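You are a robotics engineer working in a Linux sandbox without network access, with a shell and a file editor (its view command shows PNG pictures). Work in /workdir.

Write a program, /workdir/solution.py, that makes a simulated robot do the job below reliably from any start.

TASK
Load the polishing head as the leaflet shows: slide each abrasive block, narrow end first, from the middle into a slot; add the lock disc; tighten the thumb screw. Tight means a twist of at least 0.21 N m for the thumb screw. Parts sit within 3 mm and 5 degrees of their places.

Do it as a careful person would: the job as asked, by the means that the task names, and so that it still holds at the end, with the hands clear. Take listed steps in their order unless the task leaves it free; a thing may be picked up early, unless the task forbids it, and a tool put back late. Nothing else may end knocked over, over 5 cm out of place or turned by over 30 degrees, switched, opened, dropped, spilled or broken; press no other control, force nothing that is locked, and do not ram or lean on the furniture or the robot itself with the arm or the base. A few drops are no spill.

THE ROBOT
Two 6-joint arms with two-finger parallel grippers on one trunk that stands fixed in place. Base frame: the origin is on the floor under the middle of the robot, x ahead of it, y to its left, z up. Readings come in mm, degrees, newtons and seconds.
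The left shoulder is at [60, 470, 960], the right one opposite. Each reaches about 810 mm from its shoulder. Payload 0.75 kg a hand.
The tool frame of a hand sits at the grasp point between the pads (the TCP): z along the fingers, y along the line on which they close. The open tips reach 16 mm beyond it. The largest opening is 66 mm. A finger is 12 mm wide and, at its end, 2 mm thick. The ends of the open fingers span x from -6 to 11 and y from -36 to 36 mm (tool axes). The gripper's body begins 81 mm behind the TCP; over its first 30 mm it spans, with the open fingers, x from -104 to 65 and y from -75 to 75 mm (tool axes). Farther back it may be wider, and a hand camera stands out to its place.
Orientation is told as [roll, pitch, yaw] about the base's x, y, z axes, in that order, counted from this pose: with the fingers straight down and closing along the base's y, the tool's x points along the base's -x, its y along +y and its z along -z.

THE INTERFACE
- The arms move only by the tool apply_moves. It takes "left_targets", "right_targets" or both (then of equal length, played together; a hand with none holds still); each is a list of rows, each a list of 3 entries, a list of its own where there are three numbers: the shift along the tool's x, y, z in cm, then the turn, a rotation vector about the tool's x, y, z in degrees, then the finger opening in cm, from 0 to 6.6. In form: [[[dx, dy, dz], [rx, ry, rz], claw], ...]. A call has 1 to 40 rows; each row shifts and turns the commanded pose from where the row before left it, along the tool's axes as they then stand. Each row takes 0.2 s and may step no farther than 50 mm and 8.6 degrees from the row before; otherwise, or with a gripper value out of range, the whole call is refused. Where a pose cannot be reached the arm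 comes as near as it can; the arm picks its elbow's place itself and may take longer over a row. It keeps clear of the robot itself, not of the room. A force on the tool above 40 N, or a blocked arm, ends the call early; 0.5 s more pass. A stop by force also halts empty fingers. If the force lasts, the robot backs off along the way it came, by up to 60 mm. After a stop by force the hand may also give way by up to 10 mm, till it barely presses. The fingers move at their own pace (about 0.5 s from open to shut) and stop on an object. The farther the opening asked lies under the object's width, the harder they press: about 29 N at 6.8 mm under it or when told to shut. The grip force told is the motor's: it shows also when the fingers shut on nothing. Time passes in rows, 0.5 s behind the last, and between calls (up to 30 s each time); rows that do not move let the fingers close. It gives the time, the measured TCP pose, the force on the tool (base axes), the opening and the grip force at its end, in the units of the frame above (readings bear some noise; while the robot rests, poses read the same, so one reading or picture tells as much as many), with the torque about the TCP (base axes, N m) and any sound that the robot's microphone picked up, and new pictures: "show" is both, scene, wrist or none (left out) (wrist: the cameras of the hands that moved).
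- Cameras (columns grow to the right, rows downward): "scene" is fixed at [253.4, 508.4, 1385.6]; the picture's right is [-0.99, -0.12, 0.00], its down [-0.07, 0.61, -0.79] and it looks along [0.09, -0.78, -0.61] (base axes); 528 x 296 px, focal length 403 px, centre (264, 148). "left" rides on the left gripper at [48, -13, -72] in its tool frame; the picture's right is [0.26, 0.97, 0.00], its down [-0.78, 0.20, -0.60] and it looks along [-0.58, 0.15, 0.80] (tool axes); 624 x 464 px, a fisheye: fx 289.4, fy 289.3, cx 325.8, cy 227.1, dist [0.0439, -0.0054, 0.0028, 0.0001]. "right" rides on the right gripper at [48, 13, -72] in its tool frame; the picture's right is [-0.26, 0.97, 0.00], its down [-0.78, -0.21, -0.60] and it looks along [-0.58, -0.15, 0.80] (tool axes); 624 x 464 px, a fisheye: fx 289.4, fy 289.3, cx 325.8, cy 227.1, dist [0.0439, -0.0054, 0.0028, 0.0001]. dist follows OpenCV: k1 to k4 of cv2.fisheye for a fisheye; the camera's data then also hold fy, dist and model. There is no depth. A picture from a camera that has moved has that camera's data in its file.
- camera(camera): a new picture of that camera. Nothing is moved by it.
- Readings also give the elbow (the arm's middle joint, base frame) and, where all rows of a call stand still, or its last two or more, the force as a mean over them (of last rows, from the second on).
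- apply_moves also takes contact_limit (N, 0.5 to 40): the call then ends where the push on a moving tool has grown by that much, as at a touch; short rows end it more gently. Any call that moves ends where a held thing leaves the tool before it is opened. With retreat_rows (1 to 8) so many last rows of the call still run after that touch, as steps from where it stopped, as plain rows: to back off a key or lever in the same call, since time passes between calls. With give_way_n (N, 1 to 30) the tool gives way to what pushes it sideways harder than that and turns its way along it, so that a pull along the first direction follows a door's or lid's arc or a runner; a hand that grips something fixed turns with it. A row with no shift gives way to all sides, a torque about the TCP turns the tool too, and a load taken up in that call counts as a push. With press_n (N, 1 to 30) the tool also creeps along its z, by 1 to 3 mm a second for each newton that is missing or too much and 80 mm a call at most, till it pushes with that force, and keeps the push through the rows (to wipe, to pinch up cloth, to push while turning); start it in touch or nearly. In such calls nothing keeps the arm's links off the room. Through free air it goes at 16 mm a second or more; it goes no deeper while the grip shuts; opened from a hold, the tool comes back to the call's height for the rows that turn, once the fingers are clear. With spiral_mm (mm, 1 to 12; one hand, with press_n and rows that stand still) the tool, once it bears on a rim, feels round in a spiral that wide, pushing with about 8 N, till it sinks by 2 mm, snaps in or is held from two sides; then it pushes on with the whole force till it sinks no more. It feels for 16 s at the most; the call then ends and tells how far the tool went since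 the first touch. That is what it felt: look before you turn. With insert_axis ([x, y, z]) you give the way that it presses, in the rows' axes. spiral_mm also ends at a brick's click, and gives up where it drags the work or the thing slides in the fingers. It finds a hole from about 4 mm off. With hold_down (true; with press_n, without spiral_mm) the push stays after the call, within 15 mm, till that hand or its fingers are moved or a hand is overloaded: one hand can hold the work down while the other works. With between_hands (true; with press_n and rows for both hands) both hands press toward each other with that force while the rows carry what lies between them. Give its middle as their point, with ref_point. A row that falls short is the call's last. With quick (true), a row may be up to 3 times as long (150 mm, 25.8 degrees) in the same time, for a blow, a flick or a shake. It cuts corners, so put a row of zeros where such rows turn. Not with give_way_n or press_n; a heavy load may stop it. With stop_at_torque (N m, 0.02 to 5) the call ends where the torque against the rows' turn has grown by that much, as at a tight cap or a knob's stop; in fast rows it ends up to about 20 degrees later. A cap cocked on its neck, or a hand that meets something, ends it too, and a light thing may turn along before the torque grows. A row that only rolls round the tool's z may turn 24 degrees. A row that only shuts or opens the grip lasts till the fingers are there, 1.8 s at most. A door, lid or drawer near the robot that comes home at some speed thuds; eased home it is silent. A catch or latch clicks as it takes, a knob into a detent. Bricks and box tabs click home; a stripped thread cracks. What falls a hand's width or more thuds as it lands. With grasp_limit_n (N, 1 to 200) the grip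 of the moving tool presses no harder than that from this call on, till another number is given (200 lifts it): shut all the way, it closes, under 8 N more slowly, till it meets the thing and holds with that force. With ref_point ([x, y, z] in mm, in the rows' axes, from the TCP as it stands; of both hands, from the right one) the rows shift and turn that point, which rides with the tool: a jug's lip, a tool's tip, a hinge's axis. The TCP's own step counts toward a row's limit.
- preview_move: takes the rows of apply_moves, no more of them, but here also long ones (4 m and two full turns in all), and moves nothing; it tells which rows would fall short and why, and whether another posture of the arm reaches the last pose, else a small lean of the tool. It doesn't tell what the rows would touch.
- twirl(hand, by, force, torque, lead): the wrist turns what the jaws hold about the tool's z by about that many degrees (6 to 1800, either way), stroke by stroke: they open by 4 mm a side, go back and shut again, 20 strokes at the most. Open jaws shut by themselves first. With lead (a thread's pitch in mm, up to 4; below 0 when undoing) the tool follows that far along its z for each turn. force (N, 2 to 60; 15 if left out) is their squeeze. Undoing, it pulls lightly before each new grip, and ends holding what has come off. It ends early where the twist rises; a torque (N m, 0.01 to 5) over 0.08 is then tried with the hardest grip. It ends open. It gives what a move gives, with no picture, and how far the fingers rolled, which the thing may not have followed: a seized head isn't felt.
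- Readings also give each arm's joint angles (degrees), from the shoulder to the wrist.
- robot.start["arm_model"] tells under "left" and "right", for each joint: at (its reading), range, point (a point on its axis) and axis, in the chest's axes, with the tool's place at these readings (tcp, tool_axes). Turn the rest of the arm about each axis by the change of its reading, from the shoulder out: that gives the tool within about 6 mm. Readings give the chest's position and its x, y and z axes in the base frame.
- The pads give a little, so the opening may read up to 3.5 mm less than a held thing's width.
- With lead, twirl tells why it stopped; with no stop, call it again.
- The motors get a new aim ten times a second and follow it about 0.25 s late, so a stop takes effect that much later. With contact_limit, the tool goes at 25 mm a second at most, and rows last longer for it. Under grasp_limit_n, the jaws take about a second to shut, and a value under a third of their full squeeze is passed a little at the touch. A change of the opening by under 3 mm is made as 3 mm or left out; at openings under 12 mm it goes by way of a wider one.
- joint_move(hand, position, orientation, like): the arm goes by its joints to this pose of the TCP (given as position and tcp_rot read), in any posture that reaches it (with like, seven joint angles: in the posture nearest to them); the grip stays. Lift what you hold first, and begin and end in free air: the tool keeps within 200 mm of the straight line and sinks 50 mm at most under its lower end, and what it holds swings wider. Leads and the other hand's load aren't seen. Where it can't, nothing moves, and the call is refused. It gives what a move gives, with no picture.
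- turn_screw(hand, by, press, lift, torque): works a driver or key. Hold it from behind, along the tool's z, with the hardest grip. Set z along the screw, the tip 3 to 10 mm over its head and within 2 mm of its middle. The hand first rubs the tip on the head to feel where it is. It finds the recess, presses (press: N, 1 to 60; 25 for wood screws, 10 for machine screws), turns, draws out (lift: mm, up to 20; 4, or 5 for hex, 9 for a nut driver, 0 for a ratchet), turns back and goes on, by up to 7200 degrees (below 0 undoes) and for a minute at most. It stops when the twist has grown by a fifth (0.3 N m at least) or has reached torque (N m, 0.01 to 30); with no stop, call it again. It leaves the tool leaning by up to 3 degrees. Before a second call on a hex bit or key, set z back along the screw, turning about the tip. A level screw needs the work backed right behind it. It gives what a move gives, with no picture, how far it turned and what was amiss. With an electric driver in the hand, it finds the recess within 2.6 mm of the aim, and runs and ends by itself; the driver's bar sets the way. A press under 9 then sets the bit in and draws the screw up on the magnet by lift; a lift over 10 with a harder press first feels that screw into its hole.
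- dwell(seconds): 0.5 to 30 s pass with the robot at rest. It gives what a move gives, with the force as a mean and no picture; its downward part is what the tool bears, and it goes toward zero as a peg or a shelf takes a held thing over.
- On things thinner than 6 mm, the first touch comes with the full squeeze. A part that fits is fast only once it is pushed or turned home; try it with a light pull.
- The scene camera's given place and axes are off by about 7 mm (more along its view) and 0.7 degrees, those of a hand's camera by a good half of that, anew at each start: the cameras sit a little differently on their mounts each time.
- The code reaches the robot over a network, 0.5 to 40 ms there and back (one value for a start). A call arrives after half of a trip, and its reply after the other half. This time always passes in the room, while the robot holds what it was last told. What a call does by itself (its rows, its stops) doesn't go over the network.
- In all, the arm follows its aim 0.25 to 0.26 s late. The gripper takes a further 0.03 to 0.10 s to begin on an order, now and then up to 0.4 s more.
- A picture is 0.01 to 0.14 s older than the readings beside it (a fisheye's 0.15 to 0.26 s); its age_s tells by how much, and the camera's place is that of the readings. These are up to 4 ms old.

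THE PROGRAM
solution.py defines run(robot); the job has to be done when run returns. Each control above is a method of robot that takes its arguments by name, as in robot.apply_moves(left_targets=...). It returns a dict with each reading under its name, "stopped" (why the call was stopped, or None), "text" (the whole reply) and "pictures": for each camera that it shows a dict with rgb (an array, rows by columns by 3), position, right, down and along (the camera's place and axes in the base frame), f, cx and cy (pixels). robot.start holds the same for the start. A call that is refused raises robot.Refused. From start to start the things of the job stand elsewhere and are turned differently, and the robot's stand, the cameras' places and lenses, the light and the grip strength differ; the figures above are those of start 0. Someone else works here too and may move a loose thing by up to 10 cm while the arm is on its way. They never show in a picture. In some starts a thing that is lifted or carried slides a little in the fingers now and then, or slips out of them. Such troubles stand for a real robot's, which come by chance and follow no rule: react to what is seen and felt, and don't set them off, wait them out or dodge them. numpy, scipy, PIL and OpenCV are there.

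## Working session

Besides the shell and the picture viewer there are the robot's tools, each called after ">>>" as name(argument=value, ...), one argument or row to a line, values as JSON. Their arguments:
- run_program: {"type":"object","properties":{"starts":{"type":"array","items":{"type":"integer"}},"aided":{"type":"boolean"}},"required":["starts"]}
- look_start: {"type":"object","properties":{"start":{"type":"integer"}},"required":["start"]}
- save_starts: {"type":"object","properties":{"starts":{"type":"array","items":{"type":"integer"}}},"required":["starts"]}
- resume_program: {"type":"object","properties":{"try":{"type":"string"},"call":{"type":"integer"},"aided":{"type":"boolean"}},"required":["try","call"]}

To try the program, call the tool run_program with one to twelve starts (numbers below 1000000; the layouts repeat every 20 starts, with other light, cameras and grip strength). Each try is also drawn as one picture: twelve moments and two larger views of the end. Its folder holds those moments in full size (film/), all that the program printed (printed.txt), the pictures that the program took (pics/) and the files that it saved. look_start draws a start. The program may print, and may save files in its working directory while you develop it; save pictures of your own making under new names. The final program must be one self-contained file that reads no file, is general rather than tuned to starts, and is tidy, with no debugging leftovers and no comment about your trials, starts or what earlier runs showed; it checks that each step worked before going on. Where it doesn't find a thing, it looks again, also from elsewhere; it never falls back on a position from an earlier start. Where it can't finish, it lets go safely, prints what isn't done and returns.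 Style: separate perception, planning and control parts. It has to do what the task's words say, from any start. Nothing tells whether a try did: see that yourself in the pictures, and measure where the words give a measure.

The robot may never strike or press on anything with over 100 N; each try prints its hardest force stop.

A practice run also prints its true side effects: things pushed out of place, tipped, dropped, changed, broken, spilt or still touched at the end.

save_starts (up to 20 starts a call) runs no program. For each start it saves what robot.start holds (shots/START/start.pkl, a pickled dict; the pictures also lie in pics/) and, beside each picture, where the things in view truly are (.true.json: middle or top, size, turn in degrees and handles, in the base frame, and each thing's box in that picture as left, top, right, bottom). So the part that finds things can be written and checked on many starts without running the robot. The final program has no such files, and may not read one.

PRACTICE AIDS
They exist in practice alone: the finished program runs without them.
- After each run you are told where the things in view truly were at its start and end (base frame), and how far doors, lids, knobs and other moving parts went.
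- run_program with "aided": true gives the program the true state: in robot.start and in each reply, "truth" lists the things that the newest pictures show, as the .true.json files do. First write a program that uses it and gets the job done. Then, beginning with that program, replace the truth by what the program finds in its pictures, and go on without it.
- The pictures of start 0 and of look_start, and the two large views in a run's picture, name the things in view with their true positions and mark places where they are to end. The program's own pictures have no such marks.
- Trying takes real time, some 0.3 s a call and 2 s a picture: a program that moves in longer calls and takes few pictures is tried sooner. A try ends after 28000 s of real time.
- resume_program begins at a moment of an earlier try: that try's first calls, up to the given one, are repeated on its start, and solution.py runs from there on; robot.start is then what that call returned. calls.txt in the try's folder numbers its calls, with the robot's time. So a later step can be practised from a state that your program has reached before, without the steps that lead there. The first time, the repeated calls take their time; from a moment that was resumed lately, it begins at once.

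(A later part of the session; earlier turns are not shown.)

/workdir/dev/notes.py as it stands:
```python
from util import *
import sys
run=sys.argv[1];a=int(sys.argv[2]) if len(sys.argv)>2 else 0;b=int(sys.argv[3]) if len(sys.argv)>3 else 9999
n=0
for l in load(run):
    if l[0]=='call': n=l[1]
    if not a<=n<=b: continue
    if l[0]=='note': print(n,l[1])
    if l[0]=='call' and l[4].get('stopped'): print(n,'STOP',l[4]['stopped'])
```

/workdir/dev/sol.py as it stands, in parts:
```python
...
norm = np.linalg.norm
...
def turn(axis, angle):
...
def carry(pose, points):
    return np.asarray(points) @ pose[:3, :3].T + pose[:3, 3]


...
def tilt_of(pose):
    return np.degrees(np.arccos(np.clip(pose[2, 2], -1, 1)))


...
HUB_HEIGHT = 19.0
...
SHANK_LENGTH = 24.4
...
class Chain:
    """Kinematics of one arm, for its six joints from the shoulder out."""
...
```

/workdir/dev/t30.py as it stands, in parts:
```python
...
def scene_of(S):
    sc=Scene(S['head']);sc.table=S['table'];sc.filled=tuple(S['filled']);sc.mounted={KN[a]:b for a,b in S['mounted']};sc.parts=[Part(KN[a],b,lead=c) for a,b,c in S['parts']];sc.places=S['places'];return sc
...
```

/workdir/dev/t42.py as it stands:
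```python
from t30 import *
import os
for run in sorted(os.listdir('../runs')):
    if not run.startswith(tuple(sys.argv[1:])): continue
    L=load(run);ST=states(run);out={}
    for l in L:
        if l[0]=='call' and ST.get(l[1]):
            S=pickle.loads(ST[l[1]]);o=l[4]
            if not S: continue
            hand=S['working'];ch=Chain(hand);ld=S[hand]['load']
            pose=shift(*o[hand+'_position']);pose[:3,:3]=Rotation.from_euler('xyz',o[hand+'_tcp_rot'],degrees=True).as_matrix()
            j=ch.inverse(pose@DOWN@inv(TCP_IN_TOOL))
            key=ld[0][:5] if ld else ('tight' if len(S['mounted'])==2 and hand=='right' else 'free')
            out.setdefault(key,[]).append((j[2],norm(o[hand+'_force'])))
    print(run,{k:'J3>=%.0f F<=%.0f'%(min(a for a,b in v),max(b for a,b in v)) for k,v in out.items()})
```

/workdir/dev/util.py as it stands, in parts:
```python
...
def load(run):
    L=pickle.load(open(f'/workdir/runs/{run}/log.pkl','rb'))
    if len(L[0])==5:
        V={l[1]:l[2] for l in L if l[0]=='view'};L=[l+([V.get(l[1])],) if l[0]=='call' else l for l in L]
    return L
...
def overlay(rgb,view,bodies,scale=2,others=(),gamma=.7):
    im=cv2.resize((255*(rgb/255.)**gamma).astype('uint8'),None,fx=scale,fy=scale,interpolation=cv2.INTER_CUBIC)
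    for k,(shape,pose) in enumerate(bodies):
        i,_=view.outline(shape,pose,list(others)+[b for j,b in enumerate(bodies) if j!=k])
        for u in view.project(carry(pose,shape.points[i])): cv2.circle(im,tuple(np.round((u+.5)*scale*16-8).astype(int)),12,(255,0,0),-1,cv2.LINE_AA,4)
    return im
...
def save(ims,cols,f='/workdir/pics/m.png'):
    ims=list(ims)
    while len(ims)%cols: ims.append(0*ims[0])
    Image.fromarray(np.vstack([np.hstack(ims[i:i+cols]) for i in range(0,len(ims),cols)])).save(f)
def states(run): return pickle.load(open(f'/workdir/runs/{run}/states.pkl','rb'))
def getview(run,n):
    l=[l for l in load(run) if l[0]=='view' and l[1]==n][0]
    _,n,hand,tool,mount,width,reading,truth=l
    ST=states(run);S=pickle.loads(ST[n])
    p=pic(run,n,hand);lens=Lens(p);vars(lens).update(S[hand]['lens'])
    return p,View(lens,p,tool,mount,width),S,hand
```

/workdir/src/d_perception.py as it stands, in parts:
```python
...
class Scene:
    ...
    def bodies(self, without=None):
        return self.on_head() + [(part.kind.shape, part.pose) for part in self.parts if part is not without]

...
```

>>> run_program(
  starts=[70,90,110,130,45,65,73,74,47,38,39,40],
)

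```text
start 70: the program ran to its end; ended at 1419 s after 726 calls; force stops 0; side effects: none; picture: runs/044_start70/film.png
truly, at the start (base frame, mm): abrasive block middle [438.0, 180.0, 740.0], turned -106.0 degrees; abrasive block middle [405.0, 25.0, 740.0], turned -96.0 degrees; abrasive block middle [389.0, -70.0, 740.0], turned -89.0 degrees; abrasive block middle [422.0, -136.0, 740.0], turned -98.0 degrees; abrasive block middle [509.0, -260.0, 740.0], turned 159.0 degrees; abrasive block middle [647.0, -276.0, 740.0], turned 130.0 degrees; lock disc middle [515.0, 56.0, 729.0], turned -166.0 degrees; thumb screw middle [547.0, 195.0, 744.0], turned -108.0 degrees; polishing head middle [575.0, -110.0, 746.0], turned -90.0 degrees
truly, at the end (base frame, mm): abrasive block middle [518.0, -144.0, 784.0], turned -150.0 degrees; abrasive block middle [518.0, -77.0, 784.0], turned 149.0 degrees; abrasive block middle [633.0, -143.0, 784.0], turned -30.0 degrees; abrasive block middle [575.0, -177.0, 784.0], turned -90.0 degrees; abrasive block middle [633.0, -77.0, 784.0], turned 30.0 degrees; screw holder middle [546.0, 194.0, 734.0], turned -105.0 degrees
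calls 726 robot time 1418.6 cpu 72

start 90: the program ran to its end; ended at 1331 s after 683 calls; force stops 0; side effects: none; picture: runs/044_start90/film.png
truly, at the start (base frame, mm): abrasive block middle [438.0, 180.0, 740.0], turned -106.0 degrees; abrasive block middle [405.0, 25.0, 740.0], turned -96.0 degrees; abrasive block middle [389.0, -70.0, 740.0], turned -89.0 degrees; abrasive block middle [422.0, -136.0, 740.0], turned -98.0 degrees; abrasive block middle [509.0, -260.0, 740.0], turned 159.0 degrees; abrasive block middle [647.0, -276.0, 740.0], turned 130.0 degrees; lock disc middle [515.0, 56.0, 729.0], turned -166.0 degrees; thumb screw middle [547.0, 195.0, 744.0], turned -108.0 degrees; polishing head middle [575.0, -110.0, 746.0], turned -90.0 degrees; screw holder middle [547.0, 195.0, 734.0], turned -105.0 degrees; laid stone strip middle [653.0, 102.0, 728.0], turned 44.0 degrees
truly, at the end (base frame, mm): abrasive block middle [633.0, -143.0, 784.0], turned -30.0 degrees; abrasive block middle [633.0, -77.0, 784.0], turned 30.0 degrees; screw holder middle [548.0, 194.0, 734.0], turned -105.0 degrees
calls 683 robot time 1330.9 cpu 72

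start 110: the program ran to its end; ended at 1798 s after 897 calls; force stops 0; side effects: none; picture: runs/044_start110/film.png
truly, at the start (base frame, mm): abrasive block middle [438.0, 180.0, 740.0], turned -106.0 degrees; abrasive block middle [405.0, 25.0, 740.0], turned -96.0 degrees; abrasive block middle [389.0, -70.0, 740.0], turned -89.0 degrees; abrasive block middle [422.0, -136.0, 740.0], turned -98.0 degrees; abrasive block middle [509.0, -260.0, 740.0], turned 159.0 degrees; abrasive block middle [647.0, -276.0, 740.0], turned 130.0 degrees; lock disc middle [515.0, 56.0, 729.0], turned -166.0 degrees; thumb screw middle [547.0, 195.0, 744.0], turned -108.0 degrees; screw holder middle [547.0, 195.0, 734.0], turned -105.0 degrees; polishing head middle [575.0, -110.0, 746.0], turned -90.0 degrees
truly, at the end (base frame, mm): abrasive block middle [517.0, -143.0, 784.0], turned -150.0 degrees; abrasive block middle [632.0, -76.0, 784.0], turned 30.0 degrees; abrasive block middle [576.0, -44.0, 784.0], turned 90.0 degrees; abrasive block middle [633.0, -143.0, 784.0], turned -30.0 degrees; abrasive block middle [576.0, -177.0, 784.0], turned -90.0 degrees; abrasive block middle [517.0, -77.0, 784.0], turned 149.0 degrees; lock disc middle [575.0, -110.0, 773.0], turned -136.0 degrees; thumb screw middle [575.0, -110.0, 779.0], turned -97.0 degrees; screw holder middle [553.0, 194.0, 734.0], turned -105.0 degrees
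  #66 STOP stopped in row 7 (right hand): the held thing left the tool; the commanded pose is now the measured one
66 !! the right arm was stopped: stopped in row 7 (right hand): the held thing left the tool; the commanded pose is now the measured one
Setback: the right arm was stopped: stopped in row 7 (right hand): the held thing left the tool; the commanded pose is now the measured one
  #462 STOP stopped in row 6 (left hand): the held thing left the tool; the commanded pose is now the measured one
462 !! the left arm was stopped: stopped in row 6 (left hand): the held thing left the tool; the commanded pose is now the measured one
Setback: the left arm was stopped: stopped in row 6 (left hand): the held thing left the tool; the commanded pose is now the measured one
594 !! the screw did not go into the disc's hole
Setback: the screw did not go into the disc's hole
599 !! no place was found for the held part
Setback: no place was found for the held part
calls 897 robot time 1798.4 cpu 188

start 130: the program ran to its end; ended at 1431 s after 732 calls; force stops 0; side effects: none; picture: runs/044_start130/film.png
truly, at the start (base frame, mm): abrasive block middle [438.0, 180.0, 740.0], turned -106.0 degrees; abrasive block middle [405.0, 25.0, 740.0], turned -96.0 degrees; abrasive block middle [389.0, -70.0, 740.0], turned -89.0 degrees; abrasive block middle [422.0, -136.0, 740.0], turned -98.0 degrees; abrasive block middle [509.0, -260.0, 740.0], turned 159.0 degrees; abrasive block middle [647.0, -276.0, 740.0], turned 130.0 degrees; lock disc middle [515.0, 56.0, 729.0], turned -166.0 degrees; thumb screw middle [547.0, 195.0, 744.0], turned -108.0 degrees; polishing head middle [575.0, -110.0, 746.0], turned -90.0 degrees; screw holder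 middle [547.0, 195.0, 734.0], turned -105.0 degrees; laid stone strip middle [653.0, 102.0, 728.0], turned 44.0 degrees; laid stone strip middle [666.0, 154.0, 728.0], turned -46.0 degrees; laid stone strip middle [677.0, 101.0, 728.0], turned 44.0 degrees; laid stone strip middle [655.0, 207.0, 728.0], turned 44.0 degrees; laid stone strip middle [690.0, 153.0, 728.0], turned -46.0 degrees
truly, at the end (base frame, mm): abrasive block middle [633.0, -77.0, 784.0], turned 30.0 degrees; abrasive block middle [575.0, -176.0, 784.0], turned -89.0 degrees; abrasive block middle [633.0, -143.0, 784.0], turned -30.0 degrees; abrasive block middle [518.0, -144.0, 784.0], turned -150.0 degrees; abrasive block middle [576.0, -44.0, 784.0], turned 90.0 degrees; abrasive block middle [517.0, -77.0, 784.0], turned 150.0 degrees; lock disc middle [575.0, -110.0, 773.0], turned -136.0 degrees; thumb screw middle [575.0, -110.0, 779.0], turned -72.0 degrees; screw holder middle [547.0, 194.0, 734.0], turned -105.0 degrees
  #147 STOP stopped in row 10 (right hand): the held thing left the tool; the commanded pose is now the measured one
147 !! the right arm was stopped: stopped in row 10 (right hand): the held thing left the tool; the commanded pose is now the measured one
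Setback: the right arm was stopped: stopped in row 10 (right hand): the held thing left the tool; the commanded pose is now the measured one
calls 732 robot time 1430.8 cpu 106

start 45: the program ran to its end; ended at 1271 s after 635 calls; force stops 0; side effects: none; picture: runs/044_start45/film.png
truly, at the start (base frame, mm): abrasive block middle [393.0, 186.0, 740.0], turned -69.0 degrees; abrasive block middle [360.0, 100.0, 740.0], turned 29.0 degrees; abrasive block middle [373.0, -9.0, 740.0], turned 4.0 degrees; abrasive block middle [330.0, -74.0, 740.0], turned -82.0 degrees; abrasive block middle [346.0, -268.0, 740.0], turned 156.0 degrees; abrasive block middle [364.0, -192.0, 740.0], turned -54.0 degrees; lock disc middle [462.0, 55.0, 729.0], turned -83.0 degrees; thumb screw middle [472.0, 181.0, 744.0], turned -78.0 degrees; polishing head middle [525.0, -110.0, 746.0], turned -90.0 degrees; screw holder middle [472.0, 181.0, 734.0], turned -75.0 degrees
truly, at the end (base frame, mm): abrasive block middle [468.0, -143.0, 784.0], turned -150.0 degrees; abrasive block middle [582.0, -76.0, 784.0], turned 30.0 degrees; abrasive block middle [583.0, -143.0, 784.0], turned -30.0 degrees; abrasive block middle [468.0, -76.0, 784.0], turned 150.0 degrees; abrasive block middle [525.0, -176.0, 784.0], turned -90.0 degrees; abrasive block middle [525.0, -43.0, 784.0], turned 90.0 degrees; lock disc middle [525.0, -110.0, 773.0], turned -110.0 degrees; thumb screw middle [525.0, -110.0, 779.0], turned -102.0 degrees; screw holder middle [472.0, 181.0, 734.0], turned -75.0 degrees; laid stone strip middle [608.0, 312.0, 728.0], turned 44.0 degrees; laid stone strip middle [631.0, 312.0, 728.0], turned 44.0 degrees
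calls 635 robot time 1271.1 cpu 69

start 65: the program ran to its end; ended at 1256 s after 617 calls; force stops 0; side effects: none; picture: runs/044_start65/film.png
truly, at the start (base frame, mm): abrasive block middle [393.0, 186.0, 740.0], turned -69.0 degrees; abrasive block middle [360.0, 100.0, 740.0], turned 29.0 degrees; abrasive block middle [373.0, -9.0, 740.0], turned 3.0 degrees; abrasive block middle [330.0, -74.0, 740.0], turned -82.0 degrees; abrasive block middle [346.0, -269.0, 740.0], turned 156.0 degrees; abrasive block middle [364.0, -192.0, 740.0], turned -54.0 degrees; lock disc middle [462.0, 55.0, 729.0], turned -83.0 degrees; thumb screw middle [472.0, 181.0, 744.0], turned -78.0 degrees; screw holder middle [472.0, 181.0, 734.0], turned -75.0 degrees; polishing head middle [525.0, -110.0, 746.0], turned -90.0 degrees; laid stone strip middle [603.0, 102.0, 728.0], turned 44.0 degrees; laid stone strip middle [616.0, 154.0, 728.0], turned -46.0 degrees; laid stone strip middle [627.0, 101.0, 728.0], turned 44.0 degrees; laid stone strip middle [605.0, 207.0, 728.0], turned 44.0 degrees; laid stone strip middle [640.0, 153.0, 728.0], turned -46.0 degrees; laid stone strip middle [629.0, 206.0, 728.0], turned 44.0 degrees
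truly, at the end (base frame, mm): abrasive block middle [467.0, -143.0, 784.0], turned -150.0 degrees; abrasive block middle [583.0, -77.0, 784.0], turned 30.0 degrees; abrasive block middle [583.0, -143.0, 784.0], turned -30.0 degrees; abrasive block middle [525.0, -44.0, 784.0], turned 90.0 degrees; abrasive block middle [525.0, -176.0, 784.0], turned -90.0 degrees; abrasive block middle [467.0, -77.0, 784.0], turned 150.0 degrees; lock disc middle [526.0, -110.0, 773.0], turned -105.0 degrees; thumb screw middle [525.0, -110.0, 779.0], turned -177.0 degrees; screw holder middle [472.0, 181.0, 734.0], turned -75.0 degrees; laid stone strip middle [608.0, 312.0, 728.0], turned 44.0 degrees; laid stone strip middle [621.0, 364.0, 728.0], turned -46.0 degrees
calls 617 robot time 1255.9 cpu 71

start 73: the program ran to its end; ended at 1123 s after 547 calls; force stops 0; side effects: none; picture: runs/044_start73/film.png
truly, at the start (base frame, mm): abrasive block middle [367.0, 95.0, 740.0], turned -70.0 degrees; abrasive block middle [333.0, 20.0, 740.0], turned 22.0 degrees; abrasive block middle [359.0, -124.0, 740.0], turned -89.0 degrees; abrasive block middle [329.0, -195.0, 740.0], turned -165.0 degrees; abrasive block middle [370.0, -291.0, 740.0], turned 29.0 degrees; abrasive block middle [480.0, -323.0, 740.0], turned 14.0 degrees; lock disc middle [458.0, 0.0, 729.0], turned -90.0 degrees; thumb screw middle [473.0, 139.0, 744.0], turned -83.0 degrees; polishing head middle [525.0, -160.0, 746.0], turned -90.0 degrees; screw holder middle [473.0, 139.0, 734.0], turned -80.0 degrees
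truly, at the end (base frame, mm): abrasive block middle [468.0, -194.0, 784.0], turned -150.0 degrees; abrasive block middle [583.0, -193.0, 784.0], turned -30.0 degrees; abrasive block middle [468.0, -126.0, 784.0], turned 150.0 degrees; abrasive block middle [526.0, -94.0, 784.0], turned 90.0 degrees; abrasive block middle [583.0, -127.0, 784.0], turned 30.0 degrees; abrasive block middle [525.0, -227.0, 784.0], turned -90.0 degrees; lock disc middle [525.0, -160.0, 773.0], turned -123.0 degrees; thumb screw middle [525.0, -160.0, 779.0], turned 62.0 degrees; broken stone strip middle [583.0, 428.0, 724.0], turned -28.0 degrees; screw holder middle [472.0, 139.0, 734.0], turned -80.0 degrees; polishing head middle [525.0, -160.0, 746.0], turned -90.0 degrees; laid stone strip middle [621.0, 314.0, 728.0], turned -46.0 degrees
  #348 STOP stopped in row 9 (right hand): the held thing left the tool; the commanded pose is now the measured one
348 !! the right arm was stopped: stopped in row 9 (right hand): the held thing left the tool; the commanded pose is now the measured one
Setback: the right arm was stopped: stopped in row 9 (right hand): the held thing left the tool; the commanded pose is now the measured one
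calls 547 robot time 1122.6 cpu 71

start 74: the program ran to its end; ended at 1177 s after 552 calls; force stops 0; side effects: none; picture: runs/044_start74/film.png
truly, at the start (base frame, mm): abrasive block middle [361.0, 152.0, 740.0], turned -76.0 degrees; abrasive block middle [351.0, 76.0, 740.0], turned 126.0 degrees; abrasive block middle [354.0, -28.0, 740.0], turned -123.0 degrees; abrasive block middle [384.0, -114.0, 740.0], turned -99.0 degrees; abrasive block middle [346.0, -284.0, 740.0], turned -113.0 degrees; abrasive block middle [460.0, -256.0, 740.0], turned -102.0 degrees; lock disc middle [458.0, 50.0, 729.0], turned -90.0 degrees; thumb screw middle [443.0, 156.0, 744.0], turned -68.0 degrees; polishing head middle [525.0, -110.0, 746.0], turned -90.0 degrees; screw holder middle [443.0, 156.0, 734.0], turned -65.0 degrees
truly, at the end (base frame, mm): abrasive block middle [467.0, -143.0, 784.0], turned -150.0 degrees; abrasive block middle [582.0, -76.0, 784.0], turned 30.0 degrees; abrasive block middle [526.0, -44.0, 784.0], turned 90.0 degrees; abrasive block middle [583.0, -143.0, 784.0], turned -30.0 degrees; abrasive block middle [526.0, -177.0, 784.0], turned -90.0 degrees; abrasive block middle [468.0, -76.0, 784.0], turned 150.0 degrees; lock disc middle [525.0, -110.0, 773.0], turned -62.0 degrees; thumb screw middle [525.0, -110.0, 779.0], turned -128.0 degrees; screw holder middle [443.0, 156.0, 734.0], turned -65.0 degrees
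calls 552 robot time 1176.8 cpu 68

start 47: the program ran to its end; ended at 1000 s after 483 calls; force stops 0; side effects: none; picture: runs/044_start47/film.png
truly, at the start (base frame, mm): abrasive block middle [457.0, 163.0, 740.0], turned -97.0 degrees; abrasive block middle [371.0, -17.0, 740.0], turned 47.0 degrees; abrasive block middle [356.0, -108.0, 740.0], turned -68.0 degrees; abrasive block middle [360.0, -174.0, 740.0], turned -88.0 degrees; abrasive block middle [349.0, -310.0, 740.0], turned -145.0 degrees; abrasive block middle [530.0, -326.0, 740.0], turned 51.0 degrees; lock disc middle [480.0, 4.0, 729.0], turned -87.0 degrees; thumb screw middle [447.0, 93.0, 744.0], turned -93.0 degrees; polishing head middle [525.0, -160.0, 746.0], turned -90.0 degrees; screw holder middle [447.0, 93.0, 734.0], turned -90.0 degrees; leaflet middle [809.0, -195.0, 853.0], turned -90.0 degrees
truly, at the end (base frame, mm): abrasive block middle [468.0, -194.0, 784.0], turned -150.0 degrees; abrasive block middle [582.0, -126.0, 784.0], turned 30.0 degrees; abrasive block middle [467.0, -127.0, 784.0], turned 150.0 degrees; abrasive block middle [583.0, -193.0, 784.0], turned -30.0 degrees; abrasive block middle [525.0, -226.0, 784.0], turned -90.0 degrees; abrasive block middle [526.0, -94.0, 784.0], turned 90.0 degrees; lock disc middle [526.0, -160.0, 773.0], turned 7.0 degrees; thumb screw middle [525.0, -160.0, 779.0], turned -115.0 degrees; polishing head middle [525.0, -160.0, 746.0], turned -90.0 degrees; screw holder middle [446.0, 93.0, 734.0], turned -90.0 degrees; laid stone strip middle [621.0, 315.0, 728.0], turned -46.0 degrees
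calls 483 robot time 1000.4 cpu 60

start 38: the program ran to its end; ended at 1018 s after 483 calls; force stops 0; side effects: none; picture: runs/044_start38/film.png
truly, at the start (base frame, mm): abrasive block middle [362.0, 114.0, 740.0], turned -54.0 degrees; abrasive block middle [379.0, -20.0, 740.0], turned -142.0 degrees; abrasive block middle [357.0, -98.0, 740.0], turned -88.0 degrees; abrasive block middle [359.0, -187.0, 740.0], turned -58.0 degrees; abrasive block middle [338.0, -327.0, 740.0], turned -111.0 degrees; abrasive block middle [426.0, -327.0, 740.0], turned 25.0 degrees; lock disc middle [478.0, 4.0, 729.0], turned -81.0 degrees; thumb screw middle [479.0, 115.0, 744.0], turned -85.0 degrees; screw holder middle [479.0, 115.0, 734.0], turned -82.0 degrees; laid stone strip middle [603.0, 52.0, 728.0], turned 44.0 degrees; polishing head middle [525.0, -160.0, 746.0], turned -90.0 degrees; laid stone strip middle [605.0, 157.0, 728.0], turned 44.0 degrees; laid stone strip middle [616.0, 104.0, 728.0], turned -46.0 degrees; laid stone strip middle [627.0, 51.0, 728.0], turned 44.0 degrees; laid stone strip middle [629.0, 156.0, 728.0], turned 44.0 degrees; laid stone strip middle [640.0, 103.0, 728.0], turned -46.0 degrees
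truly, at the end (base frame, mm): abrasive block middle [468.0, -193.0, 784.0], turned -150.0 degrees; abrasive block middle [583.0, -127.0, 784.0], turned 30.0 degrees; abrasive block middle [526.0, -94.0, 784.0], turned 90.0 degrees; abrasive block middle [468.0, -126.0, 784.0], turned 150.0 degrees; abrasive block middle [583.0, -193.0, 784.0], turned -30.0 degrees; abrasive block middle [525.0, -227.0, 784.0], turned -90.0 degrees; lock disc middle [525.0, -160.0, 773.0], turned -164.0 degrees; thumb screw middle [525.0, -160.0, 779.0], turned -92.0 degrees; polishing head middle [525.0, -160.0, 746.0], turned -90.0 degrees; screw holder middle [479.0, 114.0, 734.0], turned -82.0 degrees; laid stone strip middle [621.0, 314.0, 728.0], turned -46.0 degrees
calls 483 robot time 1017.7 cpu 53

start 39: the program ran to its end; ended at 1053 s after 501 calls; force stops 0; side effects: none; picture: runs/044_start39/film.png
truly, at the start (base frame, mm): abrasive block middle [362.0, 127.0, 740.0], turned -77.0 degrees; abrasive block middle [347.0, -49.0, 740.0], turned 43.0 degrees; abrasive block middle [337.0, -161.0, 740.0], turned -56.0 degrees; abrasive block middle [320.0, -260.0, 740.0], turned -81.0 degrees; abrasive block middle [379.0, -330.0, 740.0], turned -62.0 degrees; abrasive block middle [588.0, -309.0, 740.0], turned 97.0 degrees; lock disc middle [458.0, 0.0, 729.0], turned -90.0 degrees; thumb screw middle [450.0, 112.0, 744.0], turned -79.0 degrees; screw holder middle [450.0, 112.0, 734.0], turned -76.0 degrees; polishing head middle [525.0, -160.0, 746.0], turned -90.0 degrees; laid stone strip middle [603.0, 52.0, 728.0], turned 44.0 degrees; laid stone strip middle [616.0, 104.0, 728.0], turned -46.0 degrees; laid stone strip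 middle [627.0, 51.0, 728.0], turned 44.0 degrees; laid stone strip middle [605.0, 157.0, 728.0], turned 44.0 degrees; laid stone strip middle [640.0, 103.0, 728.0], turned -46.0 degrees; laid stone strip middle [651.0, 51.0, 728.0], turned 44.0 degrees
truly, at the end (base frame, mm): abrasive block middle [467.0, -193.0, 784.0], turned -150.0 degrees; abrasive block middle [582.0, -126.0, 784.0], turned 30.0 degrees; abrasive block middle [468.0, -126.0, 784.0], turned 150.0 degrees; abrasive block middle [525.0, -94.0, 784.0], turned 90.0 degrees; abrasive block middle [525.0, -226.0, 784.0], turned -89.0 degrees; abrasive block middle [582.0, -193.0, 784.0], turned -30.0 degrees; lock disc middle [525.0, -160.0, 773.0], turned 180.0 degrees; thumb screw middle [525.0, -160.0, 779.0], turned -162.0 degrees; broken stone strip middle [583.0, 428.0, 724.0], turned -28.0 degrees; polishing head middle [525.0, -160.0, 746.0], turned -90.0 degrees; screw holder middle [450.0, 112.0, 734.0], turned -76.0 degrees; laid stone strip middle [621.0, 314.0, 728.0], turned -46.0 degrees; laid stone strip middle [608.0, 262.0, 728.0], turned 44.0 degrees
calls 501 robot time 1052.7 cpu 58

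start 40: the program ran to its end; ended at 942 s after 447 calls; force stops 0; side effects: none; picture: runs/044_start40/film.png
truly, at the start (base frame, mm): abrasive block middle [316.0, 36.0, 740.0], turned -73.0 degrees; abrasive block middle [306.0, -84.0, 740.0], turned -110.0 degrees; abrasive block middle [272.0, -147.0, 740.0], turned 5.0 degrees; abrasive block middle [290.0, -214.0, 740.0], turned 103.0 degrees; abrasive block middle [329.0, -339.0, 740.0], turned 56.0 degrees; abrasive block middle [434.0, -370.0, 740.0], turned 149.0 degrees; lock disc middle [408.0, -50.0, 729.0], turned -90.0 degrees; thumb screw middle [447.0, 43.0, 744.0], turned -117.0 degrees; screw holder middle [447.0, 43.0, 734.0], turned -114.0 degrees; laid stone strip middle [553.0, 2.0, 728.0], turned 44.0 degrees; laid stone strip middle [566.0, 54.0, 728.0], turned -46.0 degrees; laid stone strip middle [555.0, 107.0, 728.0], turned 44.0 degrees; laid stone strip middle [577.0, 1.0, 728.0], turned 44.0 degrees; polishing head middle [475.0, -210.0, 746.0], turned -90.0 degrees; laid stone strip middle [590.0, 53.0, 728.0], turned -46.0 degrees; laid stone strip middle [579.0, 106.0, 728.0], turned 44.0 degrees
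truly, at the end (base frame, mm): abrasive block middle [418.0, -244.0, 784.0], turned -150.0 degrees; abrasive block middle [533.0, -243.0, 784.0], turned -30.0 degrees; abrasive block middle [475.0, -277.0, 784.0], turned -90.0 degrees; abrasive block middle [417.0, -177.0, 784.0], turned 150.0 degrees; abrasive block middle [475.0, -144.0, 784.0], turned 90.0 degrees; abrasive block middle [532.0, -176.0, 784.0], turned 30.0 degrees; lock disc middle [475.0, -210.0, 773.0], turned -120.0 degrees; thumb screw middle [475.0, -210.0, 779.0], turned 70.0 degrees; polishing head middle [475.0, -210.0, 746.0], turned -90.0 degrees; broken stone strip middle [533.0, 378.0, 724.0], turned -28.0 degrees; laid stone strip middle [571.0, 264.0, 728.0], turned -46.0 degrees; laid stone strip middle [558.0, 212.0, 728.0], turned 44.0 degrees; laid stone strip middle [595.0, 264.0, 728.0], turned -46.0 degrees; nail brush middle [645.0, 405.0, 737.0], turned -98.0 degrees; laid stone strip middle [581.0, 212.0, 728.0], turned 44.0 degrees
  #226 STOP stopped in row 8 (right hand): the held thing left the tool; the commanded pose is now the measured one
226 !! the right arm was stopped: stopped in row 8 (right hand): the held thing left the tool; the commanded pose is now the measured one
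Setback: the right arm was stopped: stopped in row 8 (right hand): the held thing left the tool; the commanded pose is now the measured one
calls 447 robot time 942.2 cpu 62
```

```bash
cd /workdir/dev; export OMP_NUM_THREADS=1; python notes.py 044_start110 455 680 | cut -c1-150; for s in 70 90 110 130 45 65 73 74 47 38 39 40; do echo $s $(python notes.py 044_start$s | grep stroke | tail -1 | cut -c1-150); done; python t42.py 044
```

```text
461   shut 49.3 [ 0.22  0.45 -0.87 -0.08 -0.14  0.04]
462 STOP stopped in row 6 (left hand): the held thing left the tool; the commanded pose is now the measured one
462 !! the left arm was stopped: stopped in row 6 (left hand): the held thing left the tool; the commanded pose is now the measured one
494 take right thumb screw [ 309.61 -286.64  736.61] 0 lead 0.0 spin 0 lean 36 False
499   seen False [-0.  0. -0.  0.  0. -0.] 0.0
499 take left screw holder [547.12 187.92 718.5 ] 74 lead 0.0 spin 0 lean 0 [393.61  12.33]
505   seen True [-0.12  0.33 -0.44  0.24  0.23 -0.25] 0.0
509   seen True [ 0.08 -0.03 -0.17  0.03  0.01  0.04] 0.0
511   shut 49.0 [ 0.43  1.01  0.57  0.17 -0.18  0.08]
515   held [ 0.01 -0.02 -0.03  0.07 -0.25 -0.04] 0.41 267 49.1
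516   down [-0.82 -0.9  -0.22  0.19 -0.01 -0.24]
520 take right thumb screw [398.35  11.54 746.66] 74 lead 0.0 spin -40 lean 20 False
526   seen True [-0.4  -0.8   1.13 -0.11  0.35 -0.  ] 0.0
531   seen True [-0.27 -0.06 -0.21  0.19  0.21  0.  ] 0.0
533   shut 30.2 [ 0.12 -0.17  0.1  -0.23  0.01 -0.09]
537   held [-0.2  -0.05  0.02 -1.15 -1.11  0.05] 0.62 186 29.9
537   above [-1.43 -1.51 52.41 -1.49 -1.07  0.14]
547   held [-0.18  0.16 -0.23  0.65  0.67  0.  ] 0.75 192 29.9
547   aligned [-0.1   1.71 -2.8   1.17  0.69  0.08]
556   held [ 0.03 -0.01  0.05 -0.12 -0.12 -0.01] 0.78 187 29.9
556   aligned [ 0.53  0.28  0.39 -0.14 -0.28  0.07]
558   held [ 0.03  0.04  0.04  0.08 -0.12  0.01] 0.76 187 29.9
558   tip [ 0.92  1.64 19.42]
560   held [-0.03  0.05  0.05  0.    0.   -0.03] 0.75 187 29.9
560   tip [ 1.96  2.53 19.51]
562   held [ 0.03 -0.06 -0.06 -0.07  0.03  0.  ] 0.77 186 29.9
562   tip [ 1.35  2.61 19.36]
566   held [-0.03  0.04  0.01  0.1   0.05 -0.03] 0.75 188 29.9
566   aligned [ 0.02  0.45  0.32  0.17 -0.08  0.07]
568   held [-0.01  0.    0.04 -0.05 -0.04 -0.06] 0.73 188 29.9
568   tip [ 0.78  2.86 19.43]
570   held [ 0.04 -0.04 -0.03 -0.04 -0.05  0.03] 0.75 186 29.9
570   tip [ 1.62  3.14 19.48]
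572   held [-0.02  0.04  0.    0.1   0.03 -0.01] 0.77 183 29.9
572   tip [ 1.11  3.74 19.45]
575   held [-0.06 -0.    0.06 -0.13  0.07  0.  ] 0.78 188 29.9
575   aligned [-0.52 -0.35 -0.56 -0.34  0.16 -0.17]
577   held [ 0.02 -0.04 -0.08  0.04  0.06 -0.01] 0.72 189 29.9
577   tip [ 1.8   2.22 19.46]
579   held [ 0.08  0.01 -0.01  0.03 -0.23 -0.02] 0.74 185 29.9
579   tip [ 2.42  4.53 19.42]
581   held [-0.05  0.01 -0.01  0.05  0.11 -0.01] 0.74 187 29.9
581   tip [ 2.81  5.29 19.39]
588   held [-0.06  0.    0.05 -0.07  0.15 -0.04] 0.76 188 29.9
588   aligned [-0.   -0.12  0.41 -0.17  0.18  0.06]
590   held [ 0.03  0.01 -0.01  0.03 -0.07  0.02] 0.74 188 29.9
590   tip [ 0.45  2.86 19.41]
592   held [-0.    0.03  0.    0.09  0.01 -0.03] 0.75 188 29.9
592   tip [ 0.41  2.75 19.45]
594   held [ 0.04 -0.03 -0.04  0.   -0.05  0.01] 0.75 185 29.9
594   tip [ 1.55  2.72 19.41]
594 !! the screw did not go into the disc's hole
599 !! no place was found for the held part
604   held [-0.2   0.06  0.05  0.    0.39 -0.01] 0.68 184 29.9
604   above [ 0.58  1.8  49.59  0.44  1.13 -0.37]
611   held [ 0.11 -0.06 -0.04 -0.09 -0.24 -0.03] 0.79 188 29.9
611   aligned [ 0.5  -0.72 -1.22 -0.43 -0.18  0.02]
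613   held [-0.13  0.12 -0.01  0.28  0.33 -0.01] 0.75 168 29.9
613   tip [ 0.81  0.14 13.5 ]
614   down [-0.24  0.32 -0.89 -0.03 -0.08 -0.24]
618   screw [-0.81  0.88  0.55 -0.18 -0.27 -0.06]
628   friction [0.1  0.09 0.11 0.09 0.03 0.1  0.08 0.07]
630   knob [ 0.1  -1.29 25.03]
633   knob [ 0.32 -1.48 24.79]
643   stroke [ 0.    0.06 -0.01  0.06  0.08  0.01] 30.4
646   knob [ 0.24 -1.39 24.57]
658   stroke [ 0.    0.03 -0.02  0.04  0.04 -0.02] 31.0
661   knob [ 0.23 -1.39 24.19]
675   stroke [ 0.   -0.03 -0.07  0.02  0.06  0.09] 30.2
678   knob [ 0.37 -1.51 23.85]
70 695 stroke [0. 0.03 0.23 0.35 0.24 0.21 0.15 0.08 0.14 0.17 0.28 0.44] 30.2
90 652 stroke [0. 0.02 0.03 0.02 0.19 0.23 0.33 0.39] 30.7
110 866 stroke [ 0. -0.05 0.01 0.24 0.31 0.45] 29.9
130 703 stroke [ 0. -0.03 0.09 0.14 0.23 0.42] 29.8
45 606 stroke [0. 0.1 0.15 0.21 0.21 0.38] 29.8
65 590 stroke [0. 0.2 0.2 0.19 0.17 0.23 0.36] 29.9
73 519 stroke [0. 0.06 0.01 0.01 0. 0.03 0.05 0.04 0.09 0.07 0.07 0.07 0.13 0.22 0.31 0.43] 30.0
74 518 stroke [ 0. 0.06 0.03 -0. -0.02 0.02 0.05 0.04 0.06 0. -0.01 0.31 0.42] 30.0
47 476 stroke [0. 0.04 0.06 0.07 0.09 0.03 0.01 0.04 0.02 0.04 0.06 0.12 0.14 0.3 0.31 0.49] 30.0
38 476 stroke [ 0. 0.06 0.08 -0. 0.06 0.06 0.07 0.07 0.05 0.01 0.08 0.35] 30.4
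39 494 stroke [ 0. 0.02 0.02 0.05 -0.01 -0.01 0.05 0.07 0.07 0.04 0.03 0.15 0.23 0.28 0.4 ] 30.5
40 440 stroke [ 0. 0.04 0.01 0.05 -0.01 -0.01 -0.01 0.03 0. 0.04 0.1 0.16 0.32 0.44] 29.8
044_start110 {'free': 'J3>=37 F<=27', 'abras': 'J3>=40 F<=22', 'lock ': 'J3>=40 F<=23', 'screw': 'J3>=53 F<=16', 'thumb': 'J3>=45 F<=23', 'tight': 'J3>=30 F<=27'}
044_start130 {'free': 'J3>=37 F<=24', 'abras': 'J3>=37 F<=23', 'lock ': 'J3>=46 F<=28', 'screw': 'J3>=48 F<=18', 'thumb': 'J3>=47 F<=14', 'tight': 'J3>=31 F<=25'}
044_start38 {'free': 'J3>=28 F<=20', 'abras': 'J3>=39 F<=19', 'lock ': 'J3>=49 F<=22', 'thumb': 'J3>=41 F<=17', 'tight': 'J3>=49 F<=17'}
044_start39 {'free': 'J3>=26 F<=24', 'abras': 'J3>=35 F<=21', 'lock ': 'J3>=34 F<=23', 'thumb': 'J3>=44 F<=16', 'tight': 'J3>=51 F<=19'}
044_start40 {'free': 'J3>=34 F<=24', 'abras': 'J3>=45 F<=12', 'lock ': 'J3>=59 F<=16', 'thumb': 'J3>=43 F<=15', 'tight': 'J3>=65 F<=11'}
044_start45 {'free': 'J3>=35 F<=22', 'abras': 'J3>=36 F<=22', 'lock ': 'J3>=46 F<=22', 'screw': 'J3>=61 F<=14', 'thumb': 'J3>=49 F<=19', 'tight': 'J3>=39 F<=23'}
044_start47 {'free': 'J3>=40 F<=22', 'abras': 'J3>=40 F<=18', 'lock ': 'J3>=43 F<=23', 'thumb': 'J3>=47 F<=15', 'tight': 'J3>=54 F<=19'}
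044_start65 {'free': 'J3>=36 F<=22', 'abras': 'J3>=37 F<=21', 'lock ': 'J3>=47 F<=21', 'screw': 'J3>=61 F<=15', 'thumb': 'J3>=45 F<=19', 'tight': 'J3>=40 F<=23'}
044_start70 {'free': 'J3>=37 F<=28', 'abras': 'J3>=36 F<=22', 'lock ': 'J3>=39 F<=28', 'screw': 'J3>=52 F<=15', 'thumb': 'J3>=48 F<=20', 'tight': 'J3>=31 F<=27'}
044_start73 {'free': 'J3>=26 F<=21', 'abras': 'J3>=49 F<=17', 'lock ': 'J3>=36 F<=20', 'screw': 'J3>=65 F<=17', 'thumb': 'J3>=75 F<=14', 'tight': 'J3>=53 F<=16'}
044_start74 {'free': 'J3>=28 F<=23', 'abras': 'J3>=33 F<=18', 'lock ': 'J3>=53 F<=20', 'screw': 'J3>=58 F<=15', 'thumb': 'J3>=58 F<=12', 'tight': 'J3>=35 F<=22'}
044_start90 {'free': 'J3>=38 F<=25', 'abras': 'J3>=40 F<=22', 'lock ': 'J3>=39 F<=26', 'screw': 'J3>=54 F<=17', 'thumb': 'J3>=47 F<=17', 'tight': 'J3>=28 F<=27'}
```

View /workdir/runs/044_start90/film.png

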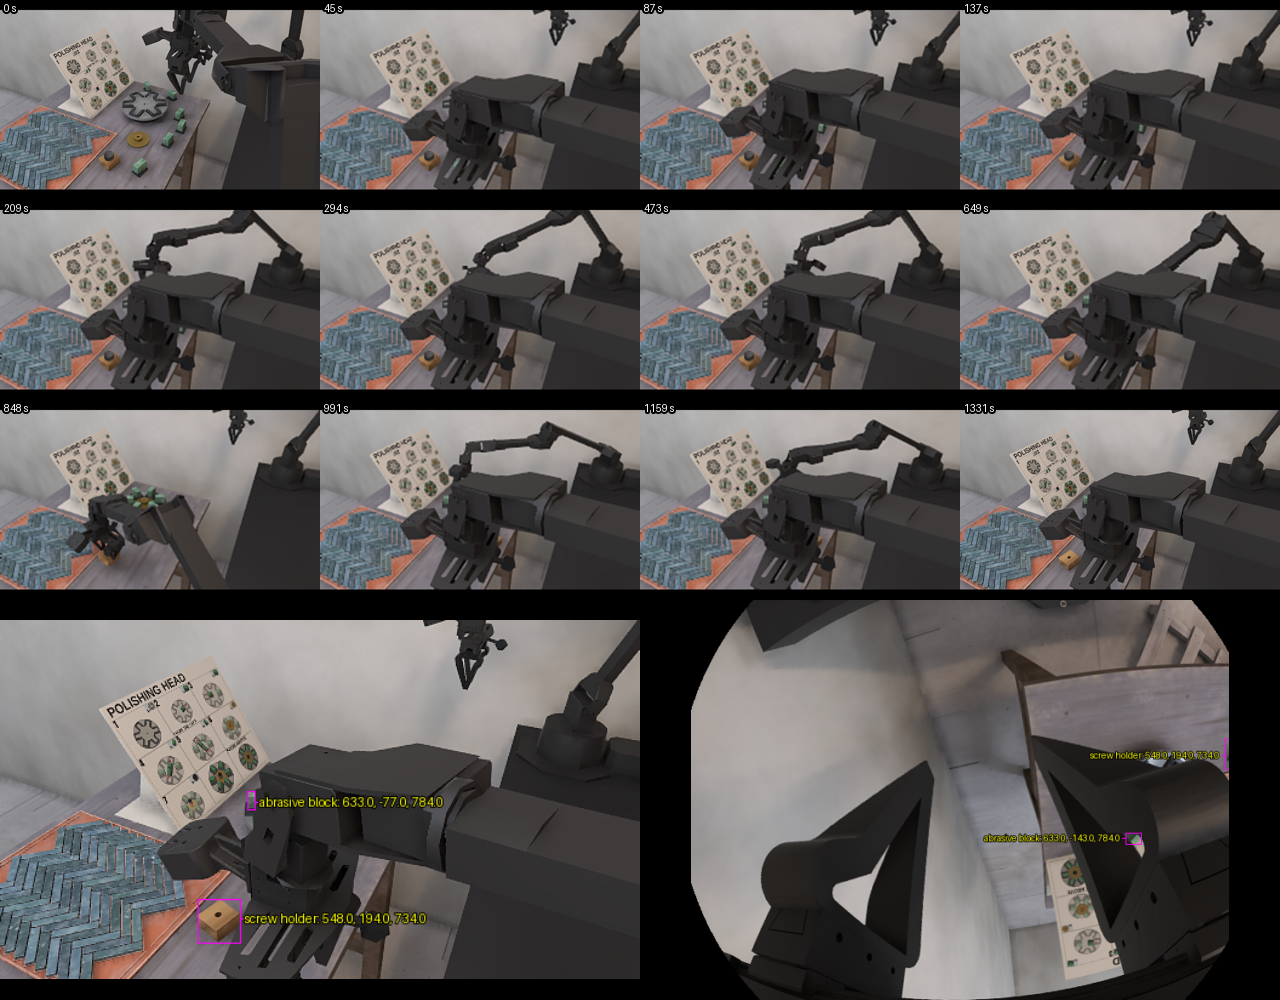

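```bash
cd /workdir/dev; export OMP_NUM_THREADS=1; cat > t46.py <<'E'
from t30 import *
import re
for run in sorted(os.listdir('../runs')):
    if not run.startswith(tuple(sys.argv[1:])): continue
    L=load(run);ST=states(run);n=0;out=[];last=None
    for l in L:
        if l[0]=='call': n=l[1];o=l[4]
        if l[0]=='note' and l[1].startswith(('  tip','  aligned')):
            S=pickle.loads(ST[n]);hand=S['working'];ld=S[hand]['load']
            if not ld or ld[0]!='thumb screw': continue
            ch=Chain(hand);v=[x for x in L if x[0]=='view' and x[1]==n][0]
            tip=carry(v[3]@ld[1],[0,0,-SHANK_LENGTH]);hole=(S['head']@dict(S['mounted'])['lock disc'])[:3,3]
            b=np.degrees(np.arctan2(*(hole-ch.shoulder)[1::-1]));d=carry(turn('z',-b),tip-hole)
            out.append(('A' if 'aligned' in l[1] else 'd')+'(%.1f %.1f %.0f)'%(d[0],d[1],d[2]-HUB_HEIGHT))
    print(run[4:],hand[0],'%.0f'%norm((hole-ch.shoulder)[:2]),' '.join(out))
E
python t46.py 042 043 044
```

```text
start18 r 561 A(0.3 0.9 3) d(0.1 -0.6 -10)
start19 r 558 A(0.4 0.4 2) d(-0.6 -0.0 -10)
start20 r 487 A(0.2 0.3 3) d(-1.1 -0.9 -11)
start21 l 715 A(-1.7 1.0 -0) A(0.8 0.0 2) d(0.2 0.2 -9)
start28 l 716 A(0.6 -0.4 2) d(-1.0 -0.7 -9)
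start29 r 525 A(0.2 0.6 2) d(-1.2 -0.4 -8)
start30 r 621 A(-0.6 0.1 3) d(0.2 -0.5 -10)
start31 r 439 A(-0.2 0.1 2) d(-0.5 0.3 -10)
start32 l 708 A(0.2 -0.1 2) d(0.1 -0.3 -8)
start33 r 556 A(-0.5 0.1 2) d(-0.6 0.9 -8)
start34 r 581 A(0.5 0.9 3) d(-0.3 -1.0 -8)
start37 l 690 A(-0.2 0.0 3) d(0.9 0.2 -8)
start22 r 553 A(0.1 -0.6 2) d(-0.5 0.8 -8)
start23 r 491 A(-0.3 -0.3 3) d(-0.3 -0.8 -10)
start24 l 682 A(0.3 0.3 3) d(3.4 0.3 -0) d(4.4 0.7 0) d(5.0 0.8 0) A(1.2 0.4 2) d(0.6 0.2 -6)
start25 r 595 A(0.0 0.3 3) d(-1.2 -0.6 -7)
start26 r 475 A(0.4 0.9 2) d(-0.1 1.3 -8)
start27 r 556 A(0.1 -1.2 4) A(0.1 1.0 2) d(-0.6 1.4 -9)
start35 r 556 A(0.4 0.8 4) d(0.6 -0.5 -9)
start36 r 554 A(0.4 1.1 3) d(-0.2 -0.9 -10)
start49 r 525 A(-0.5 -0.0 2) d(-0.5 0.6 -11)
start50 r 621 A(0.7 0.5 3) d(3.3 0.1 0) d(5.6 -0.1 0) d(6.3 -0.1 0) A(-0.1 -0.1 3) d(1.6 -0.3 0) d(-0.5 0.0 -9)
start53 r 556 A(-1.1 0.1 3) d(0.5 0.1 -10)
start54 r 585 A(1.1 0.6 3) A(0.3 0.2 4) d(1.2 -0.0 -0) d(0.8 -0.1 -5)
start110 r 620 A(-2.4 0.1 1) A(-0.1 0.6 4) d(2.0 -0.1 0) d(3.2 -0.7 0) d(3.0 -0.1 0) A(-0.4 0.3 4) d(3.0 0.5 0) d(3.6 -0.1 0) d(4.0 0.6 0) A(0.3 -0.7 3) d(2.9 -0.7 0) d(5.2 -0.3 0) d(6.0 -0.3 0) A(-0.1 -0.2 4) d(2.8 0.8 0) d(2.7 0.8 0) d(3.2 -0.2 0) A(0.6 0.2 2) d(0.5 -0.7 -6)
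start130 r 622 A(-0.4 -0.2 3) d(-0.4 -0.3 -9)
start38 r 562 A(0.8 0.4 3) d(0.8 -0.1 -9)
start39 r 558 A(0.4 -0.1 3) d(-0.4 0.8 -9)
start40 r 488 A(-0.5 -0.1 3) d(-0.1 -1.5 -10)
start45 r 595 A(0.1 -0.0 3) d(-0.0 -0.9 -10)
start47 r 557 A(-0.1 -0.6 1) d(0.0 -0.2 -10)
start65 r 595 A(-0.6 1.0 2) d(-0.7 1.0 -10)
start70 r 622 A(0.2 -0.3 2) d(0.3 0.3 -9)
start73 r 555 A(0.1 -0.1 3) d(-0.5 -0.1 -9)
start74 r 582 A(-0.2 -0.4 3) d(0.1 0.2 -8)
start90 r 620 A(0.5 0.1 3) d(0.4 -0.4 -8)
```

```bash
cd /workdir/dev; export OMP_NUM_THREADS=1; cat > t47.py <<'E'
from t30 import *
run=sys.argv[1];a,b=map(int,sys.argv[2:4]);ST=states(run)
for l in load(run):
    if l[0]=='view' and a<=l[1]<=b:
        S=pickle.loads(ST[l[1]]);print(l[1],l[2],l[3][:3,3].round(),[(x[:5],p[:3,3].round().tolist(),round(tilt_of(p))) for x,p,_ in S['parts']])
E
python t47.py 044_start110 455 505; python - <<'E'
from t30 import *
ims=[]
L=load('044_start110')
for n in [l[1] for l in L if l[0]=='view' and 462<=l[1]<=494][:3]+[[l[1] for l in L if l[0]=='view' and 462<=l[1]<=494][-1]]:
    p,v,S,hand=getview('044_start110',n);sc=scene_of(S)
    ims.append(overlay(p['rgb'],v,sc.bodies()[2:],scale=1,gamma=.6)[::-1,::-1])
save(ims,2)
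E
```

```text
466 left [545. 187. 829.] [('thumb', [547.0, 187.0, 747.0], 0)]
468 left [482. 109. 935.] [('thumb', [548.0, 187.0, 746.0], 2)]
472 right [374. -48. 921.] [('thumb', [548.0, 187.0, 746.0], 2)]
474 right [ 353. -196.  933.] [('thumb', [548.0, 187.0, 746.0], 2)]
476 right [ 437. -309.  926.] [('thumb', [548.0, 187.0, 746.0], 2)]
478 right [ 571. -327.  929.] [('thumb', [548.0, 187.0, 746.0], 2)]
480 right [ 529. -146.  931.] [('thumb', [548.0, 187.0, 746.0], 2)]
482 right [ 589. -368.  931.] [('thumb', [548.0, 187.0, 746.0], 2)]
484 right [ 424. -350.  932.] [('thumb', [548.0, 187.0, 746.0], 2)]
486 right [ 300. -255.  932.] [('thumb', [548.0, 187.0, 746.0], 2), ('thumb', [310.0, -287.0, 737.0], 76)]
488 right [ 264. -109.  925.] [('thumb', [548.0, 187.0, 746.0], 2), ('thumb', [310.0, -287.0, 737.0], 76)]
492 left [362.  92. 925.] [('thumb', [562.0, 191.0, 742.0], 64), ('thumb', [310.0, -287.0, 737.0], 76)]
494 left [494. 177. 926.] [('thumb', [547.0, 187.0, 746.0], 0), ('thumb', [310.0, -287.0, 737.0], 76), ('screw', [547.0, 188.0, 718.0], 0)]
499 right [ 314. -287.  778.] [('thumb', [547.0, 187.0, 746.0], 0), ('screw', [547.0, 188.0, 718.0], 0)]
505 left [547. 187. 776.] [('thumb', [547.0, 187.0, 747.0], 0), ('screw', [547.0, 188.0, 718.0], 0)]
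```

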